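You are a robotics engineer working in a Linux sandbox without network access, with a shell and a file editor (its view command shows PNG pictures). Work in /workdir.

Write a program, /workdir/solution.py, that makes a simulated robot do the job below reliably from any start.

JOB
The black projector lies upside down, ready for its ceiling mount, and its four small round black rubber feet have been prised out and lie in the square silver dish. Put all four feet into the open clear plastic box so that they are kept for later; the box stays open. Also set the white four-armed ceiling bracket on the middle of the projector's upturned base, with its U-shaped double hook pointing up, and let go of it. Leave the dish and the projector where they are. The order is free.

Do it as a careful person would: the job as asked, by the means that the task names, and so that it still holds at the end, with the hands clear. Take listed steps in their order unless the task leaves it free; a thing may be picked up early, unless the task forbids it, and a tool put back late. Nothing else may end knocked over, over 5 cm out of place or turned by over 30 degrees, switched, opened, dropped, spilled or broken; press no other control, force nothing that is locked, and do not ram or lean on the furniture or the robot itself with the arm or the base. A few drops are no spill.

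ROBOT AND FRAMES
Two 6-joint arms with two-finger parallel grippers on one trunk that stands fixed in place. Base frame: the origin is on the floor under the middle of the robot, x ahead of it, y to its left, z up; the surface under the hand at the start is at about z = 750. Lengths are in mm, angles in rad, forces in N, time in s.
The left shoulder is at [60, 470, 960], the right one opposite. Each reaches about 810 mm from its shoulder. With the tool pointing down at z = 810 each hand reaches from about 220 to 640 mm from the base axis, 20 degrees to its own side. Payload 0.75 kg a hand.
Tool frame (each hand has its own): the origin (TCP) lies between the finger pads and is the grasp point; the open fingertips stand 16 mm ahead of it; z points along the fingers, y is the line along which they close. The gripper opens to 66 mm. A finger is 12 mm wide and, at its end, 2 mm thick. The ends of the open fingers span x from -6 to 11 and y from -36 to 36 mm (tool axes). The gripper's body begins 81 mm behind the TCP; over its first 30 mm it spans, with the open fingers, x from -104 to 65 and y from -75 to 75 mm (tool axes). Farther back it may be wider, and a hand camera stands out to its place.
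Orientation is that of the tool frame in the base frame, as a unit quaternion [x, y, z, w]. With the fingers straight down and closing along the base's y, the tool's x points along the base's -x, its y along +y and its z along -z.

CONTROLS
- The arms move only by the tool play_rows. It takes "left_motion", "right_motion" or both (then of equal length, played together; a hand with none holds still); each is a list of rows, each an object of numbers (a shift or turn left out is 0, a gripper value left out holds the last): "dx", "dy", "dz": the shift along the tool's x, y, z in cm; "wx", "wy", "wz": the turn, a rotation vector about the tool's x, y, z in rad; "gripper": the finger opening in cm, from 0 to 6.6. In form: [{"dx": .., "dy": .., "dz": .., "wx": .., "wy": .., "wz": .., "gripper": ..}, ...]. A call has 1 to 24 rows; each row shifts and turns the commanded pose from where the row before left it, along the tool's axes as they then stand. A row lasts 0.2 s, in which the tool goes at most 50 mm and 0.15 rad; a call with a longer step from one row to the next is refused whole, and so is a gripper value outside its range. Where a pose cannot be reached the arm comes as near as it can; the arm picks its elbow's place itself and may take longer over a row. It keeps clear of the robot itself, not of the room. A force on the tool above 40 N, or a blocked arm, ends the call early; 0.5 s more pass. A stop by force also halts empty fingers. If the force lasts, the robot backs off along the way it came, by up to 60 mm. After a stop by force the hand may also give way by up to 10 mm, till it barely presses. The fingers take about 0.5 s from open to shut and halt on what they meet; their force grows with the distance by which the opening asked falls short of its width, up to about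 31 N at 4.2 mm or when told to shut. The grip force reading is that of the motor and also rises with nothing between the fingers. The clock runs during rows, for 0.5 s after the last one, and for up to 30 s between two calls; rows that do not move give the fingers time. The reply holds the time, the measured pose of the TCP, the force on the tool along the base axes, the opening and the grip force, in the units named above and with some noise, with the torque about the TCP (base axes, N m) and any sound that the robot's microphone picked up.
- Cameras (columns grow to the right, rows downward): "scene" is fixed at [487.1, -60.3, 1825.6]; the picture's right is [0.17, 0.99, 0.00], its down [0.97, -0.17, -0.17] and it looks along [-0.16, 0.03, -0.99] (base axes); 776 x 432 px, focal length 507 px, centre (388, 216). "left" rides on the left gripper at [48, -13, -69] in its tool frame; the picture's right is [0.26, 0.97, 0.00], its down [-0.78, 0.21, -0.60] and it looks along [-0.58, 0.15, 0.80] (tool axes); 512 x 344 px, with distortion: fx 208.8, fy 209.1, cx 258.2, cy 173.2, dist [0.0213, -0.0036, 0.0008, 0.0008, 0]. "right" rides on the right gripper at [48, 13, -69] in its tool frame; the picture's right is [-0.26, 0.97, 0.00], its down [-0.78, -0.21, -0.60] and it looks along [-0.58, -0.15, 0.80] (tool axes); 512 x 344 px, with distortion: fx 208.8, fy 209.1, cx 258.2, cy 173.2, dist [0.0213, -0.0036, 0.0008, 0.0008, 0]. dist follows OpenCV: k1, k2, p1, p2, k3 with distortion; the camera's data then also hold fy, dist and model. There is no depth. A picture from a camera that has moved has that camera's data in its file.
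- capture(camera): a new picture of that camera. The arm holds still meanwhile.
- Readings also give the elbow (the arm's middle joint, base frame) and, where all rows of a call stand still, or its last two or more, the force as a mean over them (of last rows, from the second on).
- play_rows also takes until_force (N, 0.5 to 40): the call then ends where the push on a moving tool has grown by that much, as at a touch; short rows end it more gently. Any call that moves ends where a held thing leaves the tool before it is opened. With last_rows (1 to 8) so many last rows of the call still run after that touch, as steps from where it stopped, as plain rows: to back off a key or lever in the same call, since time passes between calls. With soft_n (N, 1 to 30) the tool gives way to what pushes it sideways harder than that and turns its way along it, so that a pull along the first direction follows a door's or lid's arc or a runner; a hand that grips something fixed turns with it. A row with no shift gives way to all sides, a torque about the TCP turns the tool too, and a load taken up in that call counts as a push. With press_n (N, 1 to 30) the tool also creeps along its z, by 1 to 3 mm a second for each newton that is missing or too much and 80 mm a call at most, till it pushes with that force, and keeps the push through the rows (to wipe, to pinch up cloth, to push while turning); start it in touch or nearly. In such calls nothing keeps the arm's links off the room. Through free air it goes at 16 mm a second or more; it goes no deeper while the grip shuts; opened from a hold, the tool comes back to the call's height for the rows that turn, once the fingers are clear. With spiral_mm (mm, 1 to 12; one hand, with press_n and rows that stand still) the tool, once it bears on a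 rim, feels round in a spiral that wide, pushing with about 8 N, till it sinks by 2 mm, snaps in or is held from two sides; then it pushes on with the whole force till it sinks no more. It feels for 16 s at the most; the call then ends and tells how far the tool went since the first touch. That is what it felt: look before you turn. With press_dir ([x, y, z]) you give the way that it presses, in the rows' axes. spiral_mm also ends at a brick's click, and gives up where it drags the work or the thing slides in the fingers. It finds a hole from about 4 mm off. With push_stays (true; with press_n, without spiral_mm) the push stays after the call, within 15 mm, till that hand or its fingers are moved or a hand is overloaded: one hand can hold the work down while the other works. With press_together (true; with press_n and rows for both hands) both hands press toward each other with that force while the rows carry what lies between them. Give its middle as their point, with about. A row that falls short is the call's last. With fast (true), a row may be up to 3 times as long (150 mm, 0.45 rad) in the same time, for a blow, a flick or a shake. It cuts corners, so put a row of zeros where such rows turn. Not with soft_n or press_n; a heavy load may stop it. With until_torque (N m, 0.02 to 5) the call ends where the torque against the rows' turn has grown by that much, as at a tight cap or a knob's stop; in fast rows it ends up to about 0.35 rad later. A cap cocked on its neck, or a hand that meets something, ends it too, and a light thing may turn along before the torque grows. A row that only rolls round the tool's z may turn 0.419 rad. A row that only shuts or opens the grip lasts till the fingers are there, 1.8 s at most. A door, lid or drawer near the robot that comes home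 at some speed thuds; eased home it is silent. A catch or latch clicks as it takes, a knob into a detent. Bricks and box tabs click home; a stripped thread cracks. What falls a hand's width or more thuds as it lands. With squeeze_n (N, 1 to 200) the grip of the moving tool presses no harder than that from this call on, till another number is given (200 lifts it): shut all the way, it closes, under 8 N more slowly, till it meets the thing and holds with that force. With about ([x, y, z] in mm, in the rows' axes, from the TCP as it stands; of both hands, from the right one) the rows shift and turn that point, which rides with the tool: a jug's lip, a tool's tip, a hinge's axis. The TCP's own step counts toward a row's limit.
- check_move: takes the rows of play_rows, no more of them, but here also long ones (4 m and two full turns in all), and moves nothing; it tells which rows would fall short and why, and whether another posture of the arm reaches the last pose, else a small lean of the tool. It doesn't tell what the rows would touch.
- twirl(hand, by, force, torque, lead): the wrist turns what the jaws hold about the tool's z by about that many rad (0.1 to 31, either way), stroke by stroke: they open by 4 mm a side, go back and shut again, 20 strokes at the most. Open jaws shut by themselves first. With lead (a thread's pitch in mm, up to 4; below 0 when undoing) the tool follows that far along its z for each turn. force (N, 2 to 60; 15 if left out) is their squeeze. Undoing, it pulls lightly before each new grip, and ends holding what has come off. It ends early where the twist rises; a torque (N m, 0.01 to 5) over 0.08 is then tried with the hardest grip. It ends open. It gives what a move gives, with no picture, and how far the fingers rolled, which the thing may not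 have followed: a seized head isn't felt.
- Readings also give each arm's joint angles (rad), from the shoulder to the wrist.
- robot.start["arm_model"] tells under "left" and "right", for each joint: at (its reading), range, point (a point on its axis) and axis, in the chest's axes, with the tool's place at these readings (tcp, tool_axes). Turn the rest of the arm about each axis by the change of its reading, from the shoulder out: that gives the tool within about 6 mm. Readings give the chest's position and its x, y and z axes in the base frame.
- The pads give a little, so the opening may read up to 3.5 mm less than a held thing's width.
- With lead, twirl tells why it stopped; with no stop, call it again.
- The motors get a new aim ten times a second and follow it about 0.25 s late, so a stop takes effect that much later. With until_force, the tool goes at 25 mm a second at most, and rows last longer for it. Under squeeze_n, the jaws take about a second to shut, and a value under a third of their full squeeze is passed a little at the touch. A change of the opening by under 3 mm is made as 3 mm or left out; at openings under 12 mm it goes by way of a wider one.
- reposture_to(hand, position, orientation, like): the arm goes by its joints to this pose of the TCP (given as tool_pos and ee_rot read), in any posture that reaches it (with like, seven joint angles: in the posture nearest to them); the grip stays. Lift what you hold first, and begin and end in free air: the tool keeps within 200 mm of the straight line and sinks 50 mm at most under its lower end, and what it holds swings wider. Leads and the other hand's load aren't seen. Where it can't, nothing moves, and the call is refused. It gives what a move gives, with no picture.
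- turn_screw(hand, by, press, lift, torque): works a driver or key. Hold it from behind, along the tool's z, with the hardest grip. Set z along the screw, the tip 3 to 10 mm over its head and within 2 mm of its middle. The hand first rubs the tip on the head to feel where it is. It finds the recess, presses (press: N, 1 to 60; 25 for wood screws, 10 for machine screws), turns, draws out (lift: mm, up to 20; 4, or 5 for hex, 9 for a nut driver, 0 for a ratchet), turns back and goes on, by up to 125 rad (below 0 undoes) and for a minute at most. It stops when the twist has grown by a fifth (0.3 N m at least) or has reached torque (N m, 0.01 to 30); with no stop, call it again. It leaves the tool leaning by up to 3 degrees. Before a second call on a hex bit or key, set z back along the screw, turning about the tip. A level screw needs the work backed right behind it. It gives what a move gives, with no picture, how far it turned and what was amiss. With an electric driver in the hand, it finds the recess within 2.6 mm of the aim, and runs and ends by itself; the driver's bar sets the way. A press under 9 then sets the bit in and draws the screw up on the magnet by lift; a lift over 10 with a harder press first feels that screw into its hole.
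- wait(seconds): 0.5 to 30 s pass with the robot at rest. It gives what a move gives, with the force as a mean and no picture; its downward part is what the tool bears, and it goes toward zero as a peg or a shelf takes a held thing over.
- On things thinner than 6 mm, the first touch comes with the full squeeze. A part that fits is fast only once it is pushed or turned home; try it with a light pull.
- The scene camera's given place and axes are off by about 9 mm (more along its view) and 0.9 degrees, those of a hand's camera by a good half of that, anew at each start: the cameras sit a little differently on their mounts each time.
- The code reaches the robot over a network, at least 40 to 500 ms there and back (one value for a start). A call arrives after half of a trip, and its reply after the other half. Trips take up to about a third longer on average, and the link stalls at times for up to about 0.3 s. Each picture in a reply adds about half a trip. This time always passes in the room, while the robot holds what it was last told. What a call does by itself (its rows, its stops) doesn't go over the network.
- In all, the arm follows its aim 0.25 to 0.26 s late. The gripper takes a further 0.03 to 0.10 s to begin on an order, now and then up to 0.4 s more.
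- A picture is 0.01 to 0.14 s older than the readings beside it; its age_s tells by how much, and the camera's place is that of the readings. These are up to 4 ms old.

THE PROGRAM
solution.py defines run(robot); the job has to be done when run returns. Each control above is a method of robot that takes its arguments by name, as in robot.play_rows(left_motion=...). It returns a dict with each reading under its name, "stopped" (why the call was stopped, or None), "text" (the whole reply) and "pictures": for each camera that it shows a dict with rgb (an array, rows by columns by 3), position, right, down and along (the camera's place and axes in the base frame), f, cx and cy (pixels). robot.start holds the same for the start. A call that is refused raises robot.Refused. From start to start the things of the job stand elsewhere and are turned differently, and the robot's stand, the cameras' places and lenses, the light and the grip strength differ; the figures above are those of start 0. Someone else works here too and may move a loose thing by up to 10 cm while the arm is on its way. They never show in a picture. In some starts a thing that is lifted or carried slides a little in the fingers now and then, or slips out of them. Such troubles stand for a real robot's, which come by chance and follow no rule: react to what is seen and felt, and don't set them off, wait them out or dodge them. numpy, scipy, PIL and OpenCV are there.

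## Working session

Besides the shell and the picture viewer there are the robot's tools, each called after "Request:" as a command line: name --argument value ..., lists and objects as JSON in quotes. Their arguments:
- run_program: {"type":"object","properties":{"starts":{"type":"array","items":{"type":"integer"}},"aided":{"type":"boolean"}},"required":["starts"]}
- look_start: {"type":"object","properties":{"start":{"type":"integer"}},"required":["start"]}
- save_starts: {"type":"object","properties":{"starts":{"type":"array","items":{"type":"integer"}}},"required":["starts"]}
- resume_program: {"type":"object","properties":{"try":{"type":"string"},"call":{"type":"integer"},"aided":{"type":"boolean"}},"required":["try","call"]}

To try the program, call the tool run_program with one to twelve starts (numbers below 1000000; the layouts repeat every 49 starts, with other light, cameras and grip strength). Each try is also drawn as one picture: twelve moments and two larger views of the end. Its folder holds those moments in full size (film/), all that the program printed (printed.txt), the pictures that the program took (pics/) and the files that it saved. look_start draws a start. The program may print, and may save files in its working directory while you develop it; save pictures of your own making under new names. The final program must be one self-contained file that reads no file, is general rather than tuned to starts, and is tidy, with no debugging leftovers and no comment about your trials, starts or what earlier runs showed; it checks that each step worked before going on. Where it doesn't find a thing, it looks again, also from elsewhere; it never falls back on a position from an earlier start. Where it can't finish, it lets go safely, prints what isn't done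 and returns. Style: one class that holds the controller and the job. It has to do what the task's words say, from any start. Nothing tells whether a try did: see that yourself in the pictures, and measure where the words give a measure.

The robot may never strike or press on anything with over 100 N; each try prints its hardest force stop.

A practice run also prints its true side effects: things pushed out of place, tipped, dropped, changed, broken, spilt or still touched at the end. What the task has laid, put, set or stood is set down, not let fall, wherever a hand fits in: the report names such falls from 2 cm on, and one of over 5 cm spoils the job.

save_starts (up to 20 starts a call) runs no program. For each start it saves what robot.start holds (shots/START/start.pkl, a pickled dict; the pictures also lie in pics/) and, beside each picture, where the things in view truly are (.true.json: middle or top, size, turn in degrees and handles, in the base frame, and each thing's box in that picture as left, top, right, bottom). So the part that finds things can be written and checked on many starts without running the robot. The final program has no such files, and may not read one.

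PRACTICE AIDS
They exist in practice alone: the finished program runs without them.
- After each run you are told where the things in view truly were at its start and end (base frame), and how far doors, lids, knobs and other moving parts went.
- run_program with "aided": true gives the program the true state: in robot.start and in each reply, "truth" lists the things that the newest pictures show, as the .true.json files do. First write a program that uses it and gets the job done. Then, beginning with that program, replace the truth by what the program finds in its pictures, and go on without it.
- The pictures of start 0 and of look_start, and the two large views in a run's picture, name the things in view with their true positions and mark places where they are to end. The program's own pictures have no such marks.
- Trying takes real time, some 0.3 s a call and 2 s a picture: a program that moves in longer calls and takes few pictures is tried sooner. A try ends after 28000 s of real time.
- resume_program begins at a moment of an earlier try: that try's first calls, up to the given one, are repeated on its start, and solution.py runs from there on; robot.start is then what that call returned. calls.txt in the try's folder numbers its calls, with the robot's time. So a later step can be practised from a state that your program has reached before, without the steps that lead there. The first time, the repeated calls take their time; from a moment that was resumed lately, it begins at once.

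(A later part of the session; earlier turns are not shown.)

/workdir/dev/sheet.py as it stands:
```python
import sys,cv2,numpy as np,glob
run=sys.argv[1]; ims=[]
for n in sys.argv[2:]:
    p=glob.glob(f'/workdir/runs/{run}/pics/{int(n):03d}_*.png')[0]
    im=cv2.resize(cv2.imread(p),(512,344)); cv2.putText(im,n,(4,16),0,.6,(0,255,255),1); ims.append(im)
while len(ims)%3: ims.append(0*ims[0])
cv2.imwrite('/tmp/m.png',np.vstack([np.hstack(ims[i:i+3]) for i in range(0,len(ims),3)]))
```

View /tmp/m.png

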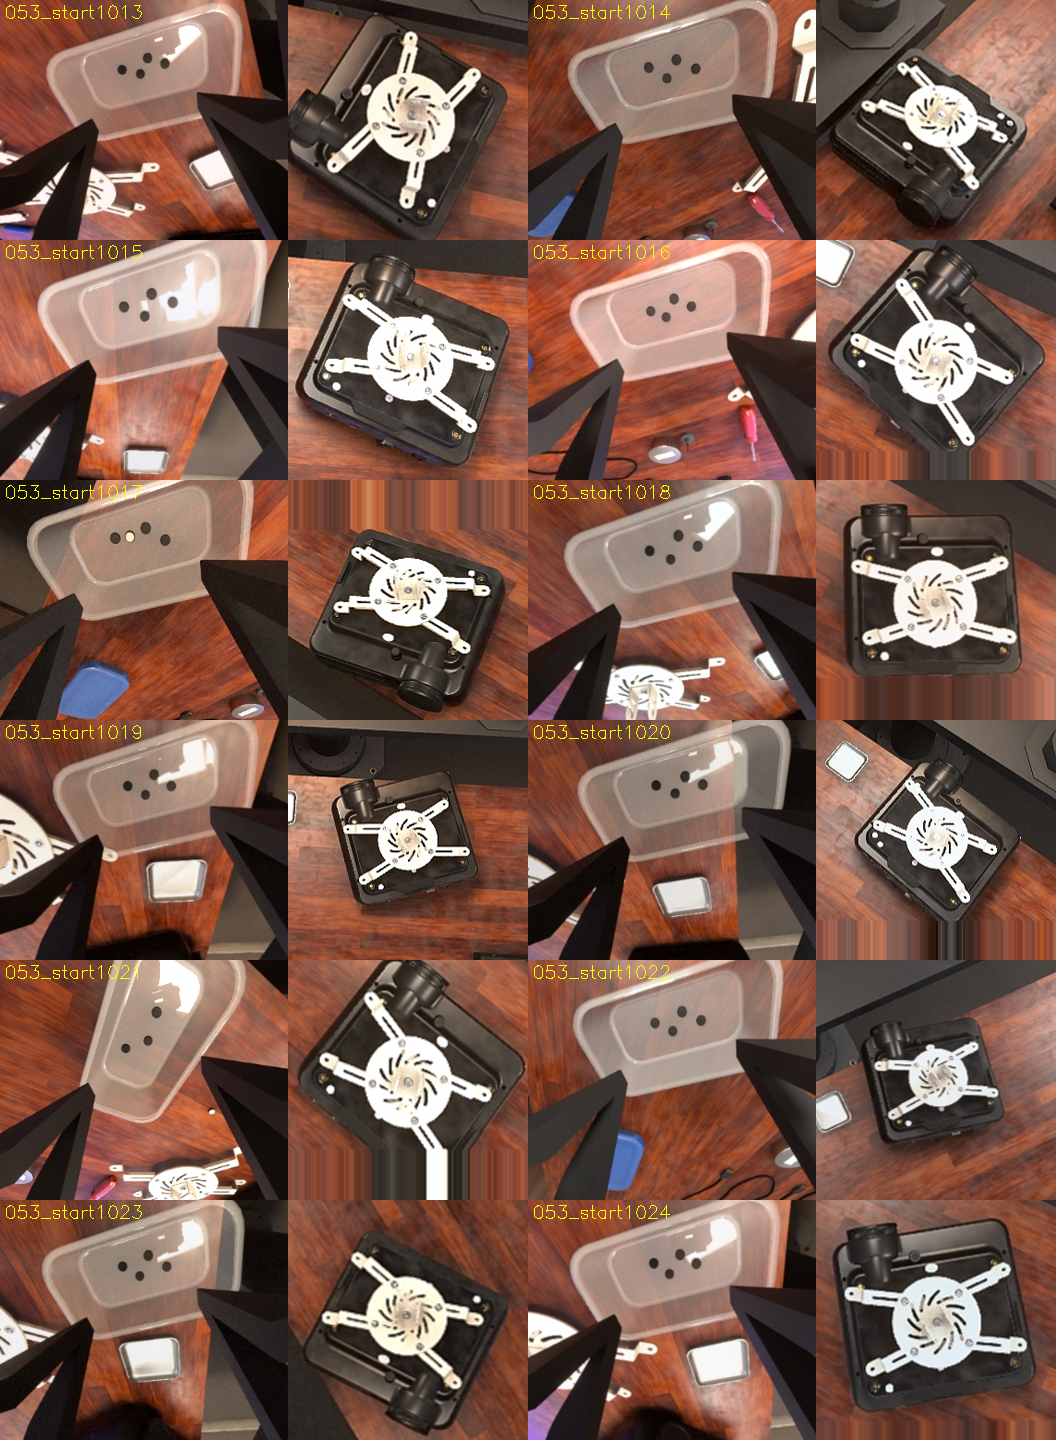

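```bash
cd /workdir && ls runs/053_start1021/pics/*.png | sed 's/.*\///' | tail -26 | tr '\n' ' '; N=$(ls runs/053_start1021/pics/*_right.png | sed 's/.*\///;s/_.*//' | tail -6 | tr '\n' ' '); python dev/sheet.py 053_start1021 $N
```

```text
099_right.png 102_right.png 116_right.png 119_right.png 129_right.png 132_right.png 134_right.png 136_right.png 139_right.png 141_scene.png 143_right.png 145_right.png 162_right.png 164_right.png 173_right.png 176_scene.png 178_right.png 180_scene.png 189_scene.png 194_scene.png 206_scene.png 209_left.png 211_scene.png 223_scene.png 225_scene.png 233_scene.png 
```

View /tmp/m.png

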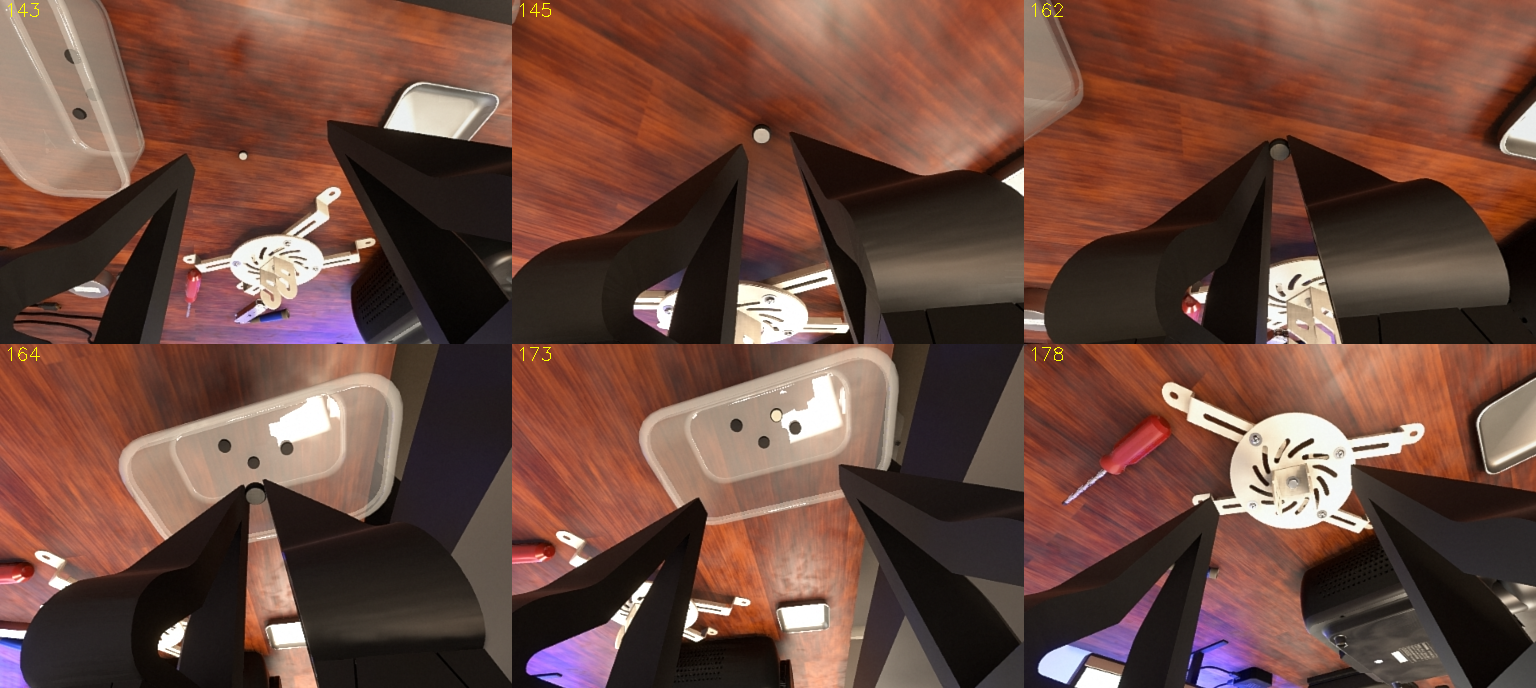

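```bash
cd /workdir && cmp src.py solution.py && echo same; ls runs | tail -2
```

```text
same
053_start1023
053_start1024
```

Request:
run_program --starts '[1025,1026,1027,1028,1029,1030,1031,1032,1033,1034,1035,1036]'

```text
start 1025: the program ran to its end; ended at 362 s after 189 calls; force stops 0; side effects: none; picture: runs/054_start1025/film.png
truly, at the start (base frame, mm): rubber foot middle [312.0, -32.0, 756.0], turned -90.0 degrees; food box middle [354.0, -322.0, 780.0], turned 82.0 degrees; rubber foot middle [312.0, -68.0, 756.0], turned -90.0 degrees; rubber foot middle [348.0, -32.0, 756.0], turned -90.0 degrees; rubber foot middle [348.0, -68.0, 756.0], turned -90.0 degrees; ceiling bracket middle [560.0, -150.0, 775.0], turned -90.0 degrees; projector middle [416.0, 244.0, 810.0], turned -70.0 degrees; screw dish middle [330.0, -50.0, 756.0], turned -90.0 degrees; tilt foot middle [331.0, 197.0, 857.0], turned -70.0 degrees; focus ring middle [306.0, 118.0, 822.0], turned to 20.0 degrees (shut 0.0, open 120.0); lens cap middle [297.0, 115.0, 822.0], turned -70.0 degrees; first bracket arm middle [481.0, -135.0, 767.0], slid to 0.0 (shut -46.0, open 24.0); first arm pivot middle [502.0, -147.0, 774.0], turned to 0.0 degrees (shut -60.0, open 40.0); bracket yoke middle [560.0, -149.0, 792.0], turned to 0.0 degrees (shut 0.0, open 360.0); fourth arm pivot middle [563.0, -210.0, 774.0], turned to -0.0 degrees (shut -60.0, open 40.0); fourth bracket arm middle [576.0, -233.0, 767.0], slid to 0.0 (shut -48.0, open 22.0)
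truly, at the end (base frame, mm): food box middle [354.0, -322.0, 780.0], turned 83.0 degrees; ceiling bracket middle [433.0, 244.0, 884.0], turned 65.0 degrees; projector middle [416.0, 244.0, 810.0], turned -70.0 degrees; screw dish middle [333.0, -50.0, 756.0], turned -89.0 degrees; lid middle [380.0, -600.0, 763.0], turned -90.0 degrees; dust filter middle [396.0, 387.0, 817.0], turned -70.0 degrees; fourth bracket arm middle [454.0, 325.0, 876.0], slid to 0.0 (shut -48.0, open 22.0); third bracket arm middle [375.0, 281.0, 876.0], slid to 0.0 (shut -34.0, open 36.0); third arm pivot middle [382.0, 271.0, 883.0], turned to 0.4 degrees (shut -60.0, open 40.0); fourth arm pivot middle [456.0, 300.0, 883.0], turned to 0.6 degrees (shut -60.0, open 40.0); bracket yoke middle [433.0, 243.0, 901.0], turned to 1.1 degrees (shut 0.0, open 360.0)
truly, parts that move: focus ring turns from 0 (shut) to 120 (open) degrees: 20 at the start, 20 to 20 on the way, 20 at the end; first bracket arm slides from -46 (shut) to 24 (open) mm: 0 at the start, -0.1 to 0 on the way, -0.1 at the end; first arm pivot turns from -60 (shut) to 40 (open) degrees: 0 at the start, 0 to 1.4 on the way, 0.8 at the end; bracket yoke turns from 0 (shut) to 360 (open) degrees: 0 at the start, 0 to 1.3 on the way, 1.1 at the end; fourth arm pivot turns from -60 (shut) to 40 (open) degrees: -0 at the start, -0.4 to 0.6 on the way, 0.6 at the end; fourth bracket arm slides from -48 (shut) to 22 (open) mm: 0 at the start, 0 to 0 on the way, 0 at the end; second bracket arm slides from -48 (shut) to 22 (open) mm: -0 at the start, -0 to -0 on the way, -0 at the end; second arm pivot turns from -60 (shut) to 40 (open) degrees: 0 at the start, -0.1 to 0.9 on the way, 0.4 at the end

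start 1026: the program ran to its end; ended at 327 s after 162 calls; force stops 0; side effects: none; picture: runs/054_start1026/film.png
truly, at the start (base frame, mm): rubber foot middle [312.0, 18.0, 756.0], turned -90.0 degrees; food box middle [338.0, -158.0, 780.0], turned 44.0 degrees; rubber foot middle [312.0, -18.0, 756.0], turned -90.0 degrees; rubber foot middle [348.0, 18.0, 756.0], turned -90.0 degrees; rubber foot middle [348.0, -18.0, 756.0], turned -90.0 degrees; ceiling bracket middle [560.0, -100.0, 775.0], turned -90.0 degrees; projector middle [416.0, 288.0, 810.0], turned -87.0 degrees; screw dish middle [330.0, 0.0, 756.0], turned -90.0 degrees; tilt foot middle [321.0, 267.0, 857.0], turned -87.0 degrees; focus ring middle [275.0, 198.0, 822.0], turned to 20.0 degrees (shut 0.0, open 120.0); lens cap middle [265.0, 198.0, 822.0], turned -87.0 degrees; first bracket arm middle [481.0, -85.0, 767.0], slid to 0.0 (shut -46.0, open 24.0); first arm pivot middle [502.0, -97.0, 774.0], turned to 0.0 degrees (shut -60.0, open 40.0); bracket yoke middle [560.0, -99.0, 792.0], turned to 0.0 degrees (shut 0.0, open 360.0); fourth arm pivot middle [563.0, -160.0, 774.0], turned to -0.0 degrees (shut -60.0, open 40.0); dust filter middle [437.0, 432.0, 817.0], turned -87.0 degrees
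truly, at the end (base frame, mm): food box middle [338.0, -158.0, 780.0], turned 44.0 degrees; ceiling bracket middle [427.0, 289.0, 889.0], turned 49.0 degrees; projector middle [416.0, 288.0, 810.0], turned -87.0 degrees; screw dish middle [333.0, 3.0, 756.0], turned -91.0 degrees; lid middle [380.0, -550.0, 763.0], turned -90.0 degrees; third bracket arm middle [381.0, 340.0, 884.0], slid to -0.0 (shut -34.0, open 36.0); dust filter middle [437.0, 432.0, 817.0], turned -87.0 degrees; third arm pivot middle [385.0, 329.0, 890.0], turned to -0.4 degrees (shut -60.0, open 40.0); fourth bracket arm middle [469.0, 361.0, 878.0], slid to -0.0 (shut -48.0, open 22.0); fourth arm pivot middle [464.0, 336.0, 885.0], turned to 0.1 degrees (shut -60.0, open 40.0); bracket yoke middle [427.0, 288.0, 906.0], turned to -0.1 degrees (shut 0.0, open 360.0); tilt foot middle [321.0, 267.0, 857.0], turned -87.0 degrees; second arm pivot middle [389.0, 241.0, 890.0], turned to 0.2 degrees (shut -60.0, open 40.0)
truly, parts that move: focus ring turns from 0 (shut) to 120 (open) degrees: 20 at the start, 20 to 20 on the way, 20 at the end; first bracket arm slides from -46 (shut) to 24 (open) mm: 0 at the start, 0 to 0 on the way, 0 at the end; first arm pivot turns from -60 (shut) to 40 (open) degrees: 0 at the start, -0.3 to 0.4 on the way, -0 at the end; bracket yoke turns from 0 (shut) to 360 (open) degrees: 0 at the start, -0.2 to 0.1 on the way, -0.1 at the end; fourth arm pivot turns from -60 (shut) to 40 (open) degrees: -0 at the start, -0.1 to 0.2 on the way, 0.1 at the end; second bracket arm slides from -48 (shut) to 22 (open) mm: -0 at the start, -0 to -0 on the way, 0 at the end; second arm pivot turns from -60 (shut) to 40 (open) degrees: 0 at the start, -0.1 to 0.2 on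 the way, 0.2 at the end; fourth bracket arm slides from -48 (shut) to 22 (open) mm: 0 at the start, 0 to 0 on the way, -0 at the end

start 1027: the program ran to its end; ended at 362 s after 165 calls; force stops 0; side effects: none; picture: runs/054_start1027/film.png
truly, at the start (base frame, mm): rubber foot middle [362.0, 18.0, 756.0], turned -90.0 degrees; food box middle [347.0, -264.0, 780.0], turned 83.0 degrees; rubber foot middle [362.0, -18.0, 756.0], turned -90.0 degrees; rubber foot middle [398.0, 18.0, 756.0], turned -90.0 degrees; rubber foot middle [398.0, -18.0, 756.0], turned -90.0 degrees; ceiling bracket middle [610.0, -100.0, 775.0], turned -90.0 degrees; projector middle [462.0, 254.0, 810.0], turned -25.0 degrees; screw dish middle [380.0, 0.0, 756.0], turned -90.0 degrees; tilt foot middle [436.0, 160.0, 857.0], turned -25.0 degrees; lens cap middle [470.0, 78.0, 822.0], turned -25.0 degrees; focus ring middle [474.0, 87.0, 822.0], turned to 20.0 degrees (shut 0.0, open 120.0); dust filter middle [346.0, 341.0, 817.0], turned -25.0 degrees; first bracket arm middle [531.0, -85.0, 767.0], slid to 0.0 (shut -46.0, open 24.0); second bracket arm middle [594.0, -17.0, 767.0], slid to -0.0 (shut -48.0, open 22.0); second arm pivot middle [607.0, -40.0, 774.0], turned to 0.0 degrees (shut -60.0, open 40.0); bracket yoke middle [610.0, -100.0, 792.0], turned to 0.0 degrees (shut 0.0, open 360.0)
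truly, at the end (base frame, mm): food box middle [347.0, -264.0, 780.0], turned 83.0 degrees; ceiling bracket middle [465.0, 261.0, 884.0], turned -69.0 degrees; projector middle [462.0, 254.0, 810.0], turned -25.0 degrees; screw dish middle [375.0, 1.0, 756.0], turned -92.0 degrees; lid middle [430.0, -550.0, 763.0], turned -90.0 degrees; dust filter middle [346.0, 341.0, 817.0], turned -25.0 degrees; second bracket arm middle [420.0, 333.0, 876.0], slid to 0.0 (shut -48.0, open 22.0); second arm pivot middle [440.0, 317.0, 883.0], turned to -0.3 degrees (shut -60.0, open 40.0); first bracket arm middle [387.0, 250.0, 876.0], slid to 0.1 (shut -46.0, open 24.0); first arm pivot middle [410.0, 243.0, 883.0], turned to -8.4 degrees (shut -60.0, open 40.0); bracket yoke middle [465.0, 262.0, 901.0], turned to 0.9 degrees (shut 0.0, open 360.0)
truly, parts that move: focus ring turns from 0 (shut) to 120 (open) degrees: 20 at the start, 20 to 20 on the way, 20 at the end; first bracket arm slides from -46 (shut) to 24 (open) mm: 0 at the start, -0.1 to 0.1 on the way, 0.1 at the end; second bracket arm slides from -48 (shut) to 22 (open) mm: -0 at the start, -0 to -0 on the way, 0 at the end; second arm pivot turns from -60 (shut) to 40 (open) degrees: 0 at the start, -0.8 to 0 on the way, -0.3 at the end; bracket yoke turns from 0 (shut) to 360 (open) degrees: 0 at the start, -0.8 to 0.9 on the way, 0.9 at the end; fourth arm pivot turns from -60 (shut) to 40 (open) degrees: -0 at the start, -0 to 7.5 on the way, 7.5 at the end; first arm pivot turns from -60 (shut) to 40 (open) degrees: 0 at the start, -8.4 to 0 on the way, -8.4 at the end; third arm pivot turns from -60 (shut) to 40 (open) degrees: -0 at the start, -0 to 1.5 on the way, 1.5 at the end

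start 1028: the program ran to its end; ended at 342 s after 163 calls; force stops 0; side effects: none; picture: runs/054_start1028/film.png
truly, at the start (base frame, mm): food box middle [331.0, -381.0, 780.0], turned 91.0 degrees; rubber foot middle [348.0, -82.0, 756.0], turned -90.0 degrees; rubber foot middle [348.0, -118.0, 756.0], turned -90.0 degrees; ceiling bracket middle [560.0, -200.0, 775.0], turned -90.0 degrees; projector middle [430.0, 179.0, 810.0], turned -120.0 degrees; screw dish middle [330.0, -100.0, 756.0], turned -90.0 degrees; tilt foot middle [338.0, 213.0, 857.0], turned -120.0 degrees; focus ring middle [263.0, 181.0, 822.0], turned to 20.0 degrees (shut 0.0, open 120.0); lens cap middle [254.0, 185.0, 822.0], turned -120.0 degrees; dust filter middle [526.0, 287.0, 817.0], turned -120.0 degrees; second bracket arm middle [544.0, -117.0, 767.0], slid to -0.0 (shut -48.0, open 22.0); first arm pivot middle [502.0, -197.0, 774.0], turned to 0.0 degrees (shut -60.0, open 40.0); first bracket arm middle [481.0, -185.0, 767.0], slid to 0.0 (shut -46.0, open 24.0); second arm pivot middle [557.0, -139.0, 774.0], turned to 0.0 degrees (shut -60.0, open 40.0); bracket yoke middle [560.0, -199.0, 792.0], turned to 0.0 degrees (shut 0.0, open 360.0); fourth arm pivot middle [563.0, -260.0, 774.0], turned to -0.0 degrees (shut -60.0, open 40.0)
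truly, at the end (base frame, mm): food box middle [331.0, -381.0, 780.0], turned 91.0 degrees; ceiling bracket middle [435.0, 176.0, 889.0], turned -163.0 degrees; projector middle [430.0, 179.0, 810.0], turned -120.0 degrees; screw dish middle [331.0, -98.0, 756.0], turned -90.0 degrees; lid middle [380.0, -650.0, 763.0], turned -90.0 degrees; first bracket arm middle [426.0, 256.0, 885.0], slid to -0.1 (shut -46.0, open 24.0); first arm pivot middle [421.0, 233.0, 891.0], turned to -1.0 degrees (shut -60.0, open 40.0)
truly, parts that move: focus ring turns from 0 (shut) to 120 (open) degrees: 20 at the start, 20 to 20 on the way, 20 at the end; second bracket arm slides from -48 (shut) to 22 (open) mm: -0 at the start, -0 to -0 on the way, -0 at the end; first arm pivot turns from -60 (shut) to 40 (open) degrees: 0 at the start, -1 to 0 on the way, -1 at the end; first bracket arm slides from -46 (shut) to 24 (open) mm: 0 at the start, -0.1 to 0 on the way, -0.1 at the end; second arm pivot turns from -60 (shut) to 40 (open) degrees: 0 at the start, -0.2 to 0 on the way, -0.2 at the end; bracket yoke turns from 0 (shut) to 360 (open) degrees: 0 at the start, -1.2 to 0.5 on the way, -1.1 at the end; fourth arm pivot turns from -60 (shut) to 40 (open) degrees: -0 at the start, -0 to 0.1 on the way, 0.1 at the end; fourth bracket arm slides from -48 (shut) to 22 (open) mm: 0 at the start, 0 to 0 on the way, 0 at the end

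start 1029: the program ran to its end; ended at 299 s after 164 calls; force stops 0; side effects: none; picture: runs/054_start1029/film.png
truly, at the start (base frame, mm): rubber foot middle [312.0, -82.0, 756.0], turned -90.0 degrees; food box middle [388.0, -316.0, 780.0], turned 119.0 degrees; rubber foot middle [312.0, -118.0, 756.0], turned -90.0 degrees; rubber foot middle [348.0, -82.0, 756.0], turned -90.0 degrees; rubber foot middle [348.0, -118.0, 756.0], turned -90.0 degrees; ceiling bracket middle [560.0, -200.0, 775.0], turned -90.0 degrees; projector middle [411.0, 249.0, 810.0], turned -21.0 degrees; screw dish middle [330.0, -100.0, 756.0], turned -90.0 degrees; tilt foot middle [391.0, 153.0, 857.0], turned -21.0 degrees; lens cap middle [431.0, 74.0, 822.0], turned -21.0 degrees; focus ring middle [435.0, 84.0, 822.0], turned to 20.0 degrees (shut 0.0, open 120.0); second bracket arm middle [544.0, -117.0, 767.0], slid to -0.0 (shut -48.0, open 22.0); first bracket arm middle [481.0, -185.0, 767.0], slid to 0.0 (shut -46.0, open 24.0); second arm pivot middle [557.0, -140.0, 774.0], turned to 0.0 degrees (shut -60.0, open 40.0); dust filter middle [289.0, 327.0, 817.0], turned -21.0 degrees; first arm pivot middle [502.0, -197.0, 774.0], turned to 0.0 degrees (shut -60.0, open 40.0)
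truly, at the end (base frame, mm): rubber foot middle [392.0, -322.0, 757.0], turned -108.0 degrees; food box middle [388.0, -316.0, 780.0], turned 119.0 degrees; rubber foot middle [390.0, -341.0, 757.0], turned -111.0 degrees; ceiling bracket middle [412.0, 259.0, 889.0], turned -65.0 degrees; projector middle [411.0, 249.0, 810.0], turned -21.0 degrees; screw dish middle [331.0, -97.0, 756.0], turned -90.0 degrees; lid middle [380.0, -650.0, 763.0], turned -90.0 degrees; second bracket arm middle [362.0, 326.0, 878.0], slid to 0.0 (shut -48.0, open 22.0); second arm pivot middle [384.0, 312.0, 885.0], turned to 1.5 degrees (shut -60.0, open 40.0); dust filter middle [289.0, 327.0, 817.0], turned -21.0 degrees; bracket yoke middle [412.0, 261.0, 906.0], turned to 1.9 degrees (shut 0.0, open 360.0); first bracket arm middle [334.0, 240.0, 884.0], slid to 0.1 (shut -46.0, open 24.0); first arm pivot middle [358.0, 237.0, 890.0], turned to -3.5 degrees (shut -60.0, open 40.0); third arm pivot middle [466.0, 281.0, 885.0], turned to 0.9 degrees (shut -60.0, open 40.0); third bracket arm middle [478.0, 280.0, 878.0], slid to -0.1 (shut -34.0, open 36.0)
truly, parts that move: focus ring turns from 0 (shut) to 120 (open) degrees: 20 at the start, 20 to 20 on the way, 20 at the end; second bracket arm slides from -48 (shut) to 22 (open) mm: -0 at the start, -0 to -0 on the way, 0 at the end; first bracket arm slides from -46 (shut) to 24 (open) mm: 0 at the start, 0 to 0.1 on the way, 0.1 at the end; second arm pivot turns from -60 (shut) to 40 (open) degrees: 0 at the start, 0 to 1.5 on the way, 1.5 at the end; first arm pivot turns from -60 (shut) to 40 (open) degrees: 0 at the start, -3.5 to 2.1 on the way, -3.5 at the end; bracket yoke turns from 0 (shut) to 360 (open)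 degrees: 0 at the start, -0.2 to 1.9 on the way, 1.9 at the end; fourth arm pivot turns from -60 (shut) to 40 (open) degrees: -0 at the start, -0.7 to -0 on the way, -0.7 at the end; fourth bracket arm slides from -48 (shut) to 22 (open) mm: 0 at the start, 0 to 0 on the way, -0 at the end

start 1030: the program ran to its end; ended at 307 s after 161 calls; force stops 0; side effects: none; picture: runs/054_start1030/film.png
truly, at the start (base frame, mm): rubber foot middle [312.0, -32.0, 756.0], turned -90.0 degrees; food box middle [325.0, -286.0, 780.0], turned 138.0 degrees; rubber foot middle [312.0, -68.0, 756.0], turned -90.0 degrees; rubber foot middle [348.0, -32.0, 756.0], turned -90.0 degrees; rubber foot middle [348.0, -68.0, 756.0], turned -90.0 degrees; ceiling bracket middle [560.0, -150.0, 775.0], turned -90.0 degrees; projector middle [414.0, 295.0, 810.0], turned -9.0 degrees; screw dish middle [330.0, -50.0, 756.0], turned -90.0 degrees; tilt foot middle [414.0, 198.0, 857.0], turned -9.0 degrees; lens cap middle [469.0, 128.0, 822.0], turned -9.0 degrees; focus ring middle [470.0, 138.0, 822.0], turned to 20.0 degrees (shut 0.0, open 120.0); dust filter middle [278.0, 347.0, 817.0], turned -9.0 degrees; second bracket arm middle [544.0, -67.0, 767.0], slid to -0.0 (shut -48.0, open 22.0); first bracket arm middle [481.0, -135.0, 767.0], slid to 0.0 (shut -46.0, open 24.0); second arm pivot middle [557.0, -89.0, 774.0], turned to 0.0 degrees (shut -60.0, open 40.0); first arm pivot middle [502.0, -147.0, 774.0], turned to 0.0 degrees (shut -60.0, open 40.0)
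truly, at the end (base frame, mm): food box middle [325.0, -286.0, 780.0], turned 138.0 degrees; ceiling bracket middle [416.0, 305.0, 889.0], turned -54.0 degrees; projector middle [414.0, 295.0, 810.0], turned -9.0 degrees; screw dish middle [331.0, -48.0, 756.0], turned -90.0 degrees; lid middle [380.0, -600.0, 763.0], turned -90.0 degrees; second bracket arm middle [354.0, 362.0, 878.0], slid to -0.0 (shut -48.0, open 22.0); second arm pivot middle [378.0, 352.0, 885.0], turned to 0.7 degrees (shut -60.0, open 40.0); dust filter middle [278.0, 347.0, 817.0], turned -9.0 degrees; bracket yoke middle [416.0, 307.0, 906.0], turned to 2.4 degrees (shut 0.0, open 360.0); third arm pivot middle [465.0, 337.0, 885.0], turned to -0.2 degrees (shut -60.0, open 40.0); first bracket arm middle [343.0, 271.0, 884.0], slid to -0.1 (shut -46.0, open 24.0); first arm pivot middle [367.0, 274.0, 890.0], turned to -1.1 degrees (shut -60.0, open 40.0); third bracket arm middle [477.0, 338.0, 878.0], slid to -0.0 (shut -34.0, open 36.0); fourth arm pivot middle [454.0, 258.0, 890.0], turned to 0.0 degrees (shut -60.0, open 40.0)
truly, parts that move: focus ring turns from 0 (shut) to 120 (open) degrees: 20 at the start, 20 to 20 on the way, 20 at the end; second bracket arm slides from -48 (shut) to 22 (open) mm: -0 at the start, -0 to -0 on the way, -0 at the end; first bracket arm slides from -46 (shut) to 24 (open) mm: 0 at the start, -0.1 to 0 on the way, -0.1 at the end; second arm pivot turns from -60 (shut) to 40 (open) degrees: 0 at the start, 0 to 0.7 on the way, 0.7 at the end; first arm pivot turns from -60 (shut) to 40 (open) degrees: 0 at the start, -1.1 to 1 on the way, -1.1 at the end; bracket yoke turns from 0 (shut) to 360 (open) degrees: 0 at the start, -0.1 to 2.4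 on the way, 2.4 at the end; fourth bracket arm slides from -48 (shut) to 22 (open) mm: 0 at the start, 0 to 0 on the way, -0 at the end; third bracket arm slides from -34 (shut) to 36 (open) mm: -0 at the start, -0 to -0 on the way, -0 at the end

start 1031: the program ran to its end; ended at 326 s after 158 calls; force stops 0; side effects: none; picture: runs/054_start1031/film.png
truly, at the start (base frame, mm): rubber foot middle [312.0, -32.0, 756.0], turned -90.0 degrees; food box middle [346.0, -342.0, 780.0], turned -49.0 degrees; rubber foot middle [312.0, -68.0, 756.0], turned -90.0 degrees; rubber foot middle [348.0, -32.0, 756.0], turned -90.0 degrees; rubber foot middle [348.0, -68.0, 756.0], turned -90.0 degrees; ceiling bracket middle [560.0, -150.0, 775.0], turned -90.0 degrees; projector middle [407.0, 294.0, 810.0], turned -52.0 degrees; screw dish middle [330.0, -50.0, 756.0], turned -90.0 degrees; lens cap middle [334.0, 134.0, 822.0], turned -52.0 degrees; focus ring middle [342.0, 140.0, 822.0], turned to 20.0 degrees (shut 0.0, open 120.0); tilt foot middle [341.0, 222.0, 857.0], turned -52.0 degrees; first arm pivot middle [502.0, -147.0, 774.0], turned to 0.0 degrees (shut -60.0, open 40.0); fourth arm pivot middle [563.0, -211.0, 774.0], turned to -0.0 degrees (shut -60.0, open 40.0); first bracket arm middle [481.0, -135.0, 767.0], slid to 0.0 (shut -46.0, open 24.0); bracket yoke middle [560.0, -150.0, 792.0], turned to 0.0 degrees (shut 0.0, open 360.0); fourth bracket arm middle [576.0, -233.0, 767.0], slid to 0.0 (shut -48.0, open 22.0)
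truly, at the end (base frame, mm): food box middle [346.0, -342.0, 780.0], turned -49.0 degrees; rubber foot middle [353.0, -366.0, 757.0], turned -76.0 degrees; ceiling bracket middle [418.0, 299.0, 889.0], turned -96.0 degrees; projector middle [407.0, 294.0, 810.0], turned -52.0 degrees; screw dish middle [332.0, -50.0, 756.0], turned -90.0 degrees; dust filter middle [342.0, 424.0, 817.0], turned -52.0 degrees; lid middle [380.0, -600.0, 763.0], turned -90.0 degrees; second bracket arm middle [411.0, 383.0, 878.0], slid to 0.0 (shut -48.0, open 22.0); second arm pivot middle [421.0, 360.0, 885.0], turned to 0.4 degrees (shut -60.0, open 40.0); first bracket arm middle [341.0, 323.0, 884.0], slid to -0.0 (shut -46.0, open 24.0); first arm pivot middle [361.0, 309.0, 890.0], turned to -2.8 degrees (shut -60.0, open 40.0); bracket yoke middle [419.0, 300.0, 906.0], turned to 1.3 degrees (shut 0.0, open 360.0); third arm pivot middle [475.0, 290.0, 885.0], turned to -0.1 degrees (shut -60.0, open 40.0); fourth arm pivot middle [415.0, 239.0, 890.0], turned to -0.1 degrees (shut -60.0, open 40.0); third bracket arm middle [485.0, 282.0, 878.0], slid to -0.0 (shut -34.0, open 36.0); tilt foot middle [341.0, 222.0, 857.0], turned -52.0 degrees
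truly, parts that move: focus ring turns from 0 (shut) to 120 (open) degrees: 20 at the start, 20 to 20 on the way, 20 at the end; first arm pivot turns from -60 (shut) to 40 (open) degrees: 0 at the start, -2.8 to 0.7 on the way, -2.8 at the end; fourth arm pivot turns from -60 (shut) to 40 (open) degrees: -0 at the start, -0.2 to -0 on the way, -0.1 at the end; first bracket arm slides from -46 (shut) to 24 (open) mm: 0 at the start, 0 to 0 on the way, -0 at the end; bracket yoke turns from 0 (shut) to 360 (open) degrees: 0 at the start, -0.3 to 1.4 on the way, 1.3 at the end; fourth bracket arm slides from -48 (shut) to 22 (open) mm: 0 at the start, 0 to 0 on the way, -0 at the end; second bracket arm slides from -48 (shut) to 22 (open) mm: -0 at the start, -0 to -0 on the way, 0 at the end; second arm pivot turns from -60 (shut) to 40 (open) degrees: 0 at the start, -0.1 to 0.4 on the way, 0.4 at the end

start 1032: the program ran to its end; ended at 335 s after 160 calls; force stops 0; side effects: none; picture: runs/054_start1032/film.png
truly, at the start (base frame, mm): rubber foot middle [312.0, 18.0, 756.0], turned -90.0 degrees; food box middle [358.0, -150.0, 780.0], turned 170.0 degrees; rubber foot middle [312.0, -18.0, 756.0], turned -90.0 degrees; rubber foot middle [348.0, 18.0, 756.0], turned -90.0 degrees; rubber foot middle [348.0, -18.0, 756.0], turned -90.0 degrees; ceiling bracket middle [560.0, -100.0, 775.0], turned -90.0 degrees; projector middle [400.0, 356.0, 810.0], turned -56.0 degrees; screw dish middle [330.0, 0.0, 756.0], turned -90.0 degrees; tilt foot middle [329.0, 290.0, 857.0], turned -56.0 degrees; focus ring middle [324.0, 207.0, 822.0], turned to 20.0 degrees (shut 0.0, open 120.0); lens cap middle [316.0, 202.0, 822.0],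 turned -56.0 degrees; dust filter middle [345.0, 491.0, 817.0], turned -56.0 degrees; second bracket arm middle [544.0, -17.0, 767.0], slid to -0.0 (shut -48.0, open 22.0); first bracket arm middle [481.0, -85.0, 767.0], slid to 0.0 (shut -46.0, open 24.0); first arm pivot middle [502.0, -97.0, 774.0], turned to 0.0 degrees (shut -60.0, open 40.0); second arm pivot middle [557.0, -40.0, 774.0], turned to 0.0 degrees (shut -60.0, open 40.0)
truly, at the end (base frame, mm): rubber foot middle [350.0, -162.0, 757.0], turned -65.0 degrees; food box middle [358.0, -150.0, 780.0], turned 170.0 degrees; rubber foot middle [368.0, -150.0, 757.0], turned -40.0 degrees; rubber foot middle [385.0, -166.0, 757.0], turned -86.0 degrees; ceiling bracket middle [408.0, 360.0, 889.0], turned -100.0 degrees; projector middle [400.0, 356.0, 810.0], turned -56.0 degrees; screw dish middle [329.0, 3.0, 756.0], turned -90.0 degrees; dust filter middle [345.0, 491.0, 817.0], turned -56.0 degrees; second bracket arm middle [406.0, 444.0, 878.0], slid to 0.0 (shut -48.0, open 22.0); first bracket arm middle [332.0, 389.0, 884.0], slid to 0.1 (shut -46.0, open 24.0); second arm pivot middle [415.0, 420.0, 885.0], turned to 0.5 degrees (shut -60.0, open 40.0); first arm pivot middle [351.0, 374.0, 891.0], turned to -2.0 degrees (shut -60.0, open 40.0); lid middle [380.0, -550.0, 763.0], turned -90.0 degrees; bracket yoke middle [409.0, 361.0, 906.0], turned to 1.2 degrees (shut 0.0, open 360.0); third arm pivot middle [464.0, 347.0, 885.0], turned to -0.0 degrees (shut -60.0, open 40.0); fourth arm pivot middle [400.0, 300.0, 891.0], turned to -0.2 degrees (shut -60.0, open 40.0)
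truly, parts that move: focus ring turns from 0 (shut) to 120 (open) degrees: 20 at the start, 20 to 20 on the way, 20 at the end; second bracket arm slides from -48 (shut) to 22 (open) mm: -0 at the start, -0 to -0 on the way, 0 at the end; first bracket arm slides from -46 (shut) to 24 (open) mm: 0 at the start, 0 to 0.1 on the way, 0.1 at the end; first arm pivot turns from -60 (shut) to 40 (open) degrees: 0 at the start, -2.1 to 0.8 on the way, -2 at the end; second arm pivot turns from -60 (shut) to 40 (open) degrees: 0 at the start, 0 to 0.5 on the way, 0.5 at the end; bracket yoke turns from 0 (shut) to 360 (open) degrees: 0 at the start, -0.8 to 1.2 on the way, 1.2 at the end; fourth arm pivot turns from -60 (shut) to 40 (open) degrees: -0 at the start, -0.2 to -0 on the way, -0.2 at the end; fourth bracket arm slides from -48 (shut) to 22 (open) mm: 0 at the start, 0 to 0 on the way, -0 at the end

start 1033: the program ran to its end; ended at 366 s after 160 calls; force stops 0; side effects: none; picture: runs/054_start1033/film.png
truly, at the start (base frame, mm): rubber foot middle [312.0, 18.0, 756.0], turned -90.0 degrees; food box middle [307.0, -223.0, 780.0], turned 163.0 degrees; rubber foot middle [312.0, -18.0, 756.0], turned -90.0 degrees; rubber foot middle [348.0, 18.0, 756.0], turned -90.0 degrees; rubber foot middle [348.0, -18.0, 756.0], turned -90.0 degrees; ceiling bracket middle [560.0, -100.0, 775.0], turned -90.0 degrees; projector middle [340.0, 236.0, 810.0], turned -90.0 degrees; screw dish middle [330.0, 0.0, 756.0], turned -90.0 degrees; tilt foot middle [244.0, 220.0, 857.0], turned -90.0 degrees; focus ring middle [195.0, 154.0, 822.0], turned to 20.0 degrees (shut 0.0, open 120.0); lens cap middle [185.0, 154.0, 822.0], turned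 -90.0 degrees; lid middle [380.0, -550.0, 763.0], turned -90.0 degrees; dust filter middle [369.0, 379.0, 817.0], turned -90.0 degrees; first bracket arm middle [481.0, -85.0, 767.0], slid to 0.0 (shut -46.0, open 24.0); second bracket arm middle [544.0, -17.0, 767.0], slid to -0.0 (shut -48.0, open 22.0); video lead plug middle [620.0, -520.0, 755.0], turned 0.0 degrees
truly, at the end (base frame, mm): food box middle [307.0, -223.0, 780.0], turned 163.0 degrees; ceiling bracket middle [349.0, 239.0, 889.0], turned 46.0 degrees; projector middle [340.0, 236.0, 810.0], turned -90.0 degrees; screw dish middle [328.0, 1.0, 756.0], turned -90.0 degrees; lid middle [380.0, -550.0, 763.0], turned -90.0 degrees; dust filter middle [369.0, 379.0, 817.0], turned -90.0 degrees; third bracket arm middle [306.0, 294.0, 884.0], slid to 0.0 (shut -34.0, open 36.0); third arm pivot middle [310.0, 282.0, 891.0], turned to 0.1 degrees (shut -60.0, open 40.0); fourth bracket arm middle [395.0, 309.0, 878.0], slid to -0.0 (shut -48.0, open 22.0); fourth arm pivot middle [389.0, 284.0, 885.0], turned to 0.3 degrees (shut -60.0, open 40.0); bracket yoke middle [349.0, 239.0, 906.0], turned to -0.4 degrees (shut 0.0, open 360.0); tilt foot middle [244.0, 220.0, 857.0], turned -90.0 degrees
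truly, parts that move: focus ring turns from 0 (shut) to 120 (open) degrees: 20 at the start, 20 to 20 on the way, 20 at the end; first bracket arm slides from -46 (shut) to 24 (open) mm: 0 at the start, 0 to 0 on the way, -0 at the end; second bracket arm slides from -48 (shut) to 22 (open) mm: -0 at the start, -0 to -0 on the way, 0 at the end; bracket yoke turns from 0 (shut) to 360 (open) degrees: 0 at the start, -0.4 to 0.1 on the way, -0.4 at the end; fourth arm pivot turns from -60 (shut) to 40 (open) degrees: -0 at the start, -0 to 0.5 on the way, 0.3 at the end; third arm pivot turns from -60 (shut) to 40 (open) degrees: -0 at the start, -0.6 to 0.2 on the way, 0.1 at the end; first arm pivot turns from -60 (shut) to 40 (open) degrees: 0 at the start, -0.8 to 0.4 on the way, -0.1 at the end; fourth bracket arm slides from -48 (shut) to 22 (open) mm: 0 at the start, 0 to 0 on the way, -0 at the end

start 1034: the program ran to its end; ended at 305 s after 163 calls; force stops 0; side effects: none; picture: runs/054_start1034/film.png
truly, at the start (base frame, mm): food box middle [359.0, -262.0, 780.0], turned -53.0 degrees; rubber foot middle [348.0, -82.0, 756.0], turned -90.0 degrees; rubber foot middle [348.0, -118.0, 756.0], turned -90.0 degrees; ceiling bracket middle [560.0, -200.0, 775.0], turned -90.0 degrees; projector middle [395.0, 276.0, 810.0], turned -73.0 degrees; screw dish middle [330.0, -100.0, 756.0], turned -90.0 degrees; focus ring middle [279.0, 155.0, 822.0], turned to 20.0 degrees (shut 0.0, open 120.0); lens cap middle [270.0, 152.0, 822.0], turned -73.0 degrees; tilt foot middle [308.0, 232.0, 857.0], turned -73.0 degrees; second bracket arm middle [544.0, -117.0, 767.0], slid to -0.0 (shut -48.0, open 22.0); first bracket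 arm middle [481.0, -185.0, 767.0], slid to 0.0 (shut -46.0, open 24.0); second arm pivot middle [557.0, -139.0, 774.0], turned to 0.0 degrees (shut -60.0, open 40.0); first arm pivot middle [502.0, -197.0, 774.0], turned to 0.0 degrees (shut -60.0, open 40.0); fourth arm pivot middle [563.0, -260.0, 774.0], turned to -0.0 degrees (shut -60.0, open 40.0); bracket yoke middle [560.0, -199.0, 792.0], turned to 0.0 degrees (shut 0.0, open 360.0); fourth bracket arm middle [576.0, -283.0, 767.0], slid to 0.0 (shut -48.0, open 22.0)
truly, at the end (base frame, mm): food box middle [359.0, -262.0, 780.0], turned -53.0 degrees; ceiling bracket middle [402.0, 279.0, 889.0], turned 63.0 degrees; projector middle [395.0, 276.0, 810.0], turned -73.0 degrees; screw dish middle [331.0, -98.0, 756.0], turned -90.0 degrees; lid middle [380.0, -650.0, 763.0], turned -90.0 degrees; dust filter middle [382.0, 420.0, 817.0], turned -73.0 degrees; third bracket arm middle [344.0, 318.0, 884.0], slid to -0.0 (shut -34.0, open 36.0); fourth bracket arm middle [425.0, 360.0, 878.0], slid to -0.0 (shut -48.0, open 22.0); third arm pivot middle [351.0, 308.0, 891.0], turned to 0.2 degrees (shut -60.0, open 40.0); fourth arm pivot middle [426.0, 334.0, 885.0], turned to -0.2 degrees (shut -60.0, open 40.0); bracket yoke middle [402.0, 279.0, 906.0], turned to -0.1 degrees (shut 0.0, open 360.0); tilt foot middle [308.0, 232.0, 857.0], turned -73.0 degrees; second arm pivot middle [377.0, 224.0, 891.0], turned to 0.9 degrees (shut -60.0, open 40.0); first arm pivot middle [452.0, 250.0, 885.0], turned to 1.0 degrees (shut -60.0, open 40.0)
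truly, parts that move: focus ring turns from 0 (shut) to 120 (open) degrees: 20 at the start, 20 to 20 on the way, 20 at the end; second bracket arm slides from -48 (shut) to 22 (open) mm: -0 at the start, -0 to -0 on the way, 0 at the end; first bracket arm slides from -46 (shut) to 24 (open) mm: 0 at the start, 0 to 0 on the way, 0 at the end; second arm pivot turns from -60 (shut) to 40 (open) degrees: 0 at the start, 0 to 0.9 on the way, 0.9 at the end; first arm pivot turns from -60 (shut) to 40 (open) degrees: 0 at the start, 0 to 1.1 on the way, 1 at the end; fourth arm pivot turns from -60 (shut) to 40 (open) degrees: -0 at the start, -0.2 to -0 on the way, -0.2 at the end; bracket yoke turns from 0 (shut) to 360 (open) degrees: 0 at the start, -0.2 to 0.1 on the way, -0.1 at the end; fourth bracket arm slides from -48 (shut) to 22 (open) mm: 0 at the start, 0 to 0 on the way, -0 at the end

start 1035: the program ran to its end; ended at 358 s after 162 calls; force stops 0; side effects: none; picture: runs/054_start1035/film.png
truly, at the start (base frame, mm): food box middle [301.0, -346.0, 780.0], turned -108.0 degrees; rubber foot middle [348.0, -32.0, 756.0], turned -90.0 degrees; rubber foot middle [348.0, -68.0, 756.0], turned -90.0 degrees; ceiling bracket middle [560.0, -150.0, 775.0], turned -90.0 degrees; projector middle [419.0, 410.0, 810.0], turned -49.0 degrees; screw dish middle [330.0, -50.0, 756.0], turned -90.0 degrees; lens cap middle [357.0, 246.0, 822.0], turned -49.0 degrees; focus ring middle [364.0, 252.0, 822.0], turned to 20.0 degrees (shut 0.0, open 120.0); tilt foot middle [358.0, 335.0, 857.0], turned -49.0 degrees; first bracket arm middle [481.0, -135.0, 767.0], slid to 0.0 (shut -46.0, open 24.0); first arm pivot middle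 [502.0, -147.0, 774.0], turned to 0.0 degrees (shut -60.0, open 40.0); second bracket arm middle [544.0, -67.0, 767.0], slid to -0.0 (shut -48.0, open 22.0); bracket yoke middle [560.0, -150.0, 792.0], turned to 0.0 degrees (shut 0.0, open 360.0); fourth arm pivot middle [563.0, -211.0, 774.0], turned to -0.0 degrees (shut -60.0, open 40.0); fourth bracket arm middle [576.0, -233.0, 767.0], slid to 0.0 (shut -48.0, open 22.0); third bracket arm middle [629.0, -159.0, 767.0], slid to -0.0 (shut -34.0, open 36.0)
truly, at the end (base frame, mm): food box middle [301.0, -346.0, 780.0], turned -108.0 degrees; ceiling bracket middle [429.0, 414.0, 889.0], turned -93.0 degrees; projector middle [419.0, 410.0, 810.0], turned -49.0 degrees; screw dish middle [333.0, -47.0, 756.0], turned -90.0 degrees; dust filter middle [348.0, 536.0, 817.0], turned -49.0 degrees; first bracket arm middle [350.0, 433.0, 884.0], slid to 0.0 (shut -46.0, open 24.0); second bracket arm middle [416.0, 497.0, 878.0], slid to 0.0 (shut -48.0, open 22.0); first arm pivot middle [371.0, 421.0, 890.0], turned to -1.7 degrees (shut -60.0, open 40.0); second arm pivot middle [428.0, 475.0, 885.0], turned to 0.7 degrees (shut -60.0, open 40.0); bracket yoke middle [430.0, 416.0, 906.0], turned to 1.1 degrees (shut 0.0, open 360.0); lid middle [380.0, -600.0, 763.0], turned -90.0 degrees; fourth arm pivot middle [429.0, 354.0, 890.0], turned to -0.1 degrees (shut -60.0, open 40.0); third arm pivot middle [486.0, 408.0, 885.0], turned to -0.2 degrees (shut -60.0, open 40.0); tilt foot middle [358.0, 335.0, 857.0], turned -49.0 degrees; third bracket arm middle [496.0, 402.0, 878.0], slid to -0.1 (shut -34.0, open 36.0); fourth bracket arm middle [440.0, 331.0, 884.0], slid to -0.1 (shut -48.0, open 22.0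)
truly, parts that move: focus ring turns from 0 (shut) to 120 (open) degrees: 20 at the start, 20 to 20 on the way, 20 at the end; first bracket arm slides from -46 (shut) to 24 (open) mm: 0 at the start, 0 to 0 on the way, 0 at the end; first arm pivot turns from -60 (shut) to 40 (open) degrees: 0 at the start, -1.8 to 0.9 on the way, -1.7 at the end; second bracket arm slides from -48 (shut) to 22 (open) mm: -0 at the start, -0 to -0 on the way, 0 at the end; bracket yoke turns from 0 (shut) to 360 (open) degrees: 0 at the start, 0 to 1.1 on the way, 1.1 at the end; fourth arm pivot turns from -60 (shut) to 40 (open) degrees: -0 at the start, -0.2 to -0 on the way, -0.1 at the end; fourth bracket arm slides from -48 (shut) to 22 (open) mm: 0 at the start, -0.1 to 0 on the way, -0.1 at the end; third bracket arm slides from -34 (shut) to 36 (open) mm: -0 at the start, -0.1 to -0 on the way, -0.1 at the end

start 1036: the program ran to its end; ended at 346 s after 168 calls; force stops 0; side effects: none; picture: runs/054_start1036/film.png
truly, at the start (base frame, mm): rubber foot middle [312.0, -82.0, 756.0], turned -90.0 degrees; food box middle [363.0, -330.0, 780.0], turned -28.0 degrees; rubber foot middle [312.0, -118.0, 756.0], turned -90.0 degrees; rubber foot middle [348.0, -82.0, 756.0], turned -90.0 degrees; rubber foot middle [348.0, -118.0, 756.0], turned -90.0 degrees; ceiling bracket middle [560.0, -200.0, 775.0], turned -90.0 degrees; projector middle [512.0, 182.0, 810.0], turned -37.0 degrees; screw dish middle [330.0, -100.0, 756.0], turned -90.0 degrees; tilt foot middle [466.0, 96.0, 857.0], turned -37.0 degrees; lens cap middle [482.0, 9.0, 822.0], turned -37.0 degrees; focus ring middle [488.0, 17.0, 822.0], turned to 20.0 degrees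 (shut 0.0, open 120.0); fourth arm pivot middle [563.0, -261.0, 774.0], turned to -0.0 degrees (shut -60.0, open 40.0); fourth bracket arm middle [576.0, -283.0, 767.0], slid to 0.0 (shut -48.0, open 22.0); lid middle [380.0, -650.0, 763.0], turned -90.0 degrees; dust filter middle [417.0, 292.0, 817.0], turned -37.0 degrees; first arm pivot middle [502.0, -197.0, 774.0], turned to 0.0 degrees (shut -60.0, open 40.0)
truly, at the end (base frame, mm): food box middle [363.0, -330.0, 780.0], turned -28.0 degrees; ceiling bracket middle [517.0, 189.0, 889.0], turned 99.0 degrees; projector middle [512.0, 182.0, 810.0], turned -37.0 degrees; screw dish middle [331.0, -97.0, 756.0], turned -90.0 degrees; lid middle [380.0, -650.0, 763.0], turned -90.0 degrees; dust filter middle [417.0, 292.0, 817.0], turned -37.0 degrees
truly, parts that move: focus ring turns from 0 (shut) to 120 (open) degrees: 20 at the start, 20 to 20 on the way, 20 at the end; fourth arm pivot turns from -60 (shut) to 40 (open) degrees: -0 at the start, -0 to 0.3 on the way, 0.3 at the end; fourth bracket arm slides from -48 (shut) to 22 (open) mm: 0 at the start, 0 to 0 on the way, 0 at the end; first arm pivot turns from -60 (shut) to 40 (open) degrees: 0 at the start, -0.4 to 0 on the way, -0.1 at the end; first bracket arm slides from -46 (shut) to 24 (open) mm: 0 at the start, 0 to 0 on the way, -0 at the end; second bracket arm slides from -48 (shut) to 22 (open) mm: -0 at the start, -0.1 to -0 on the way, -0.1 at the end; second arm pivot turns from -60 (shut) to 40 (open) degrees: 0 at the start, -0.7 to 0 on the way, -0.6 at the end; bracket yoke turns from 0 (shut) to 360 (open) degrees: 0 at the start, -0.1 to 1.9 on the way, 1.9 at the end
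```

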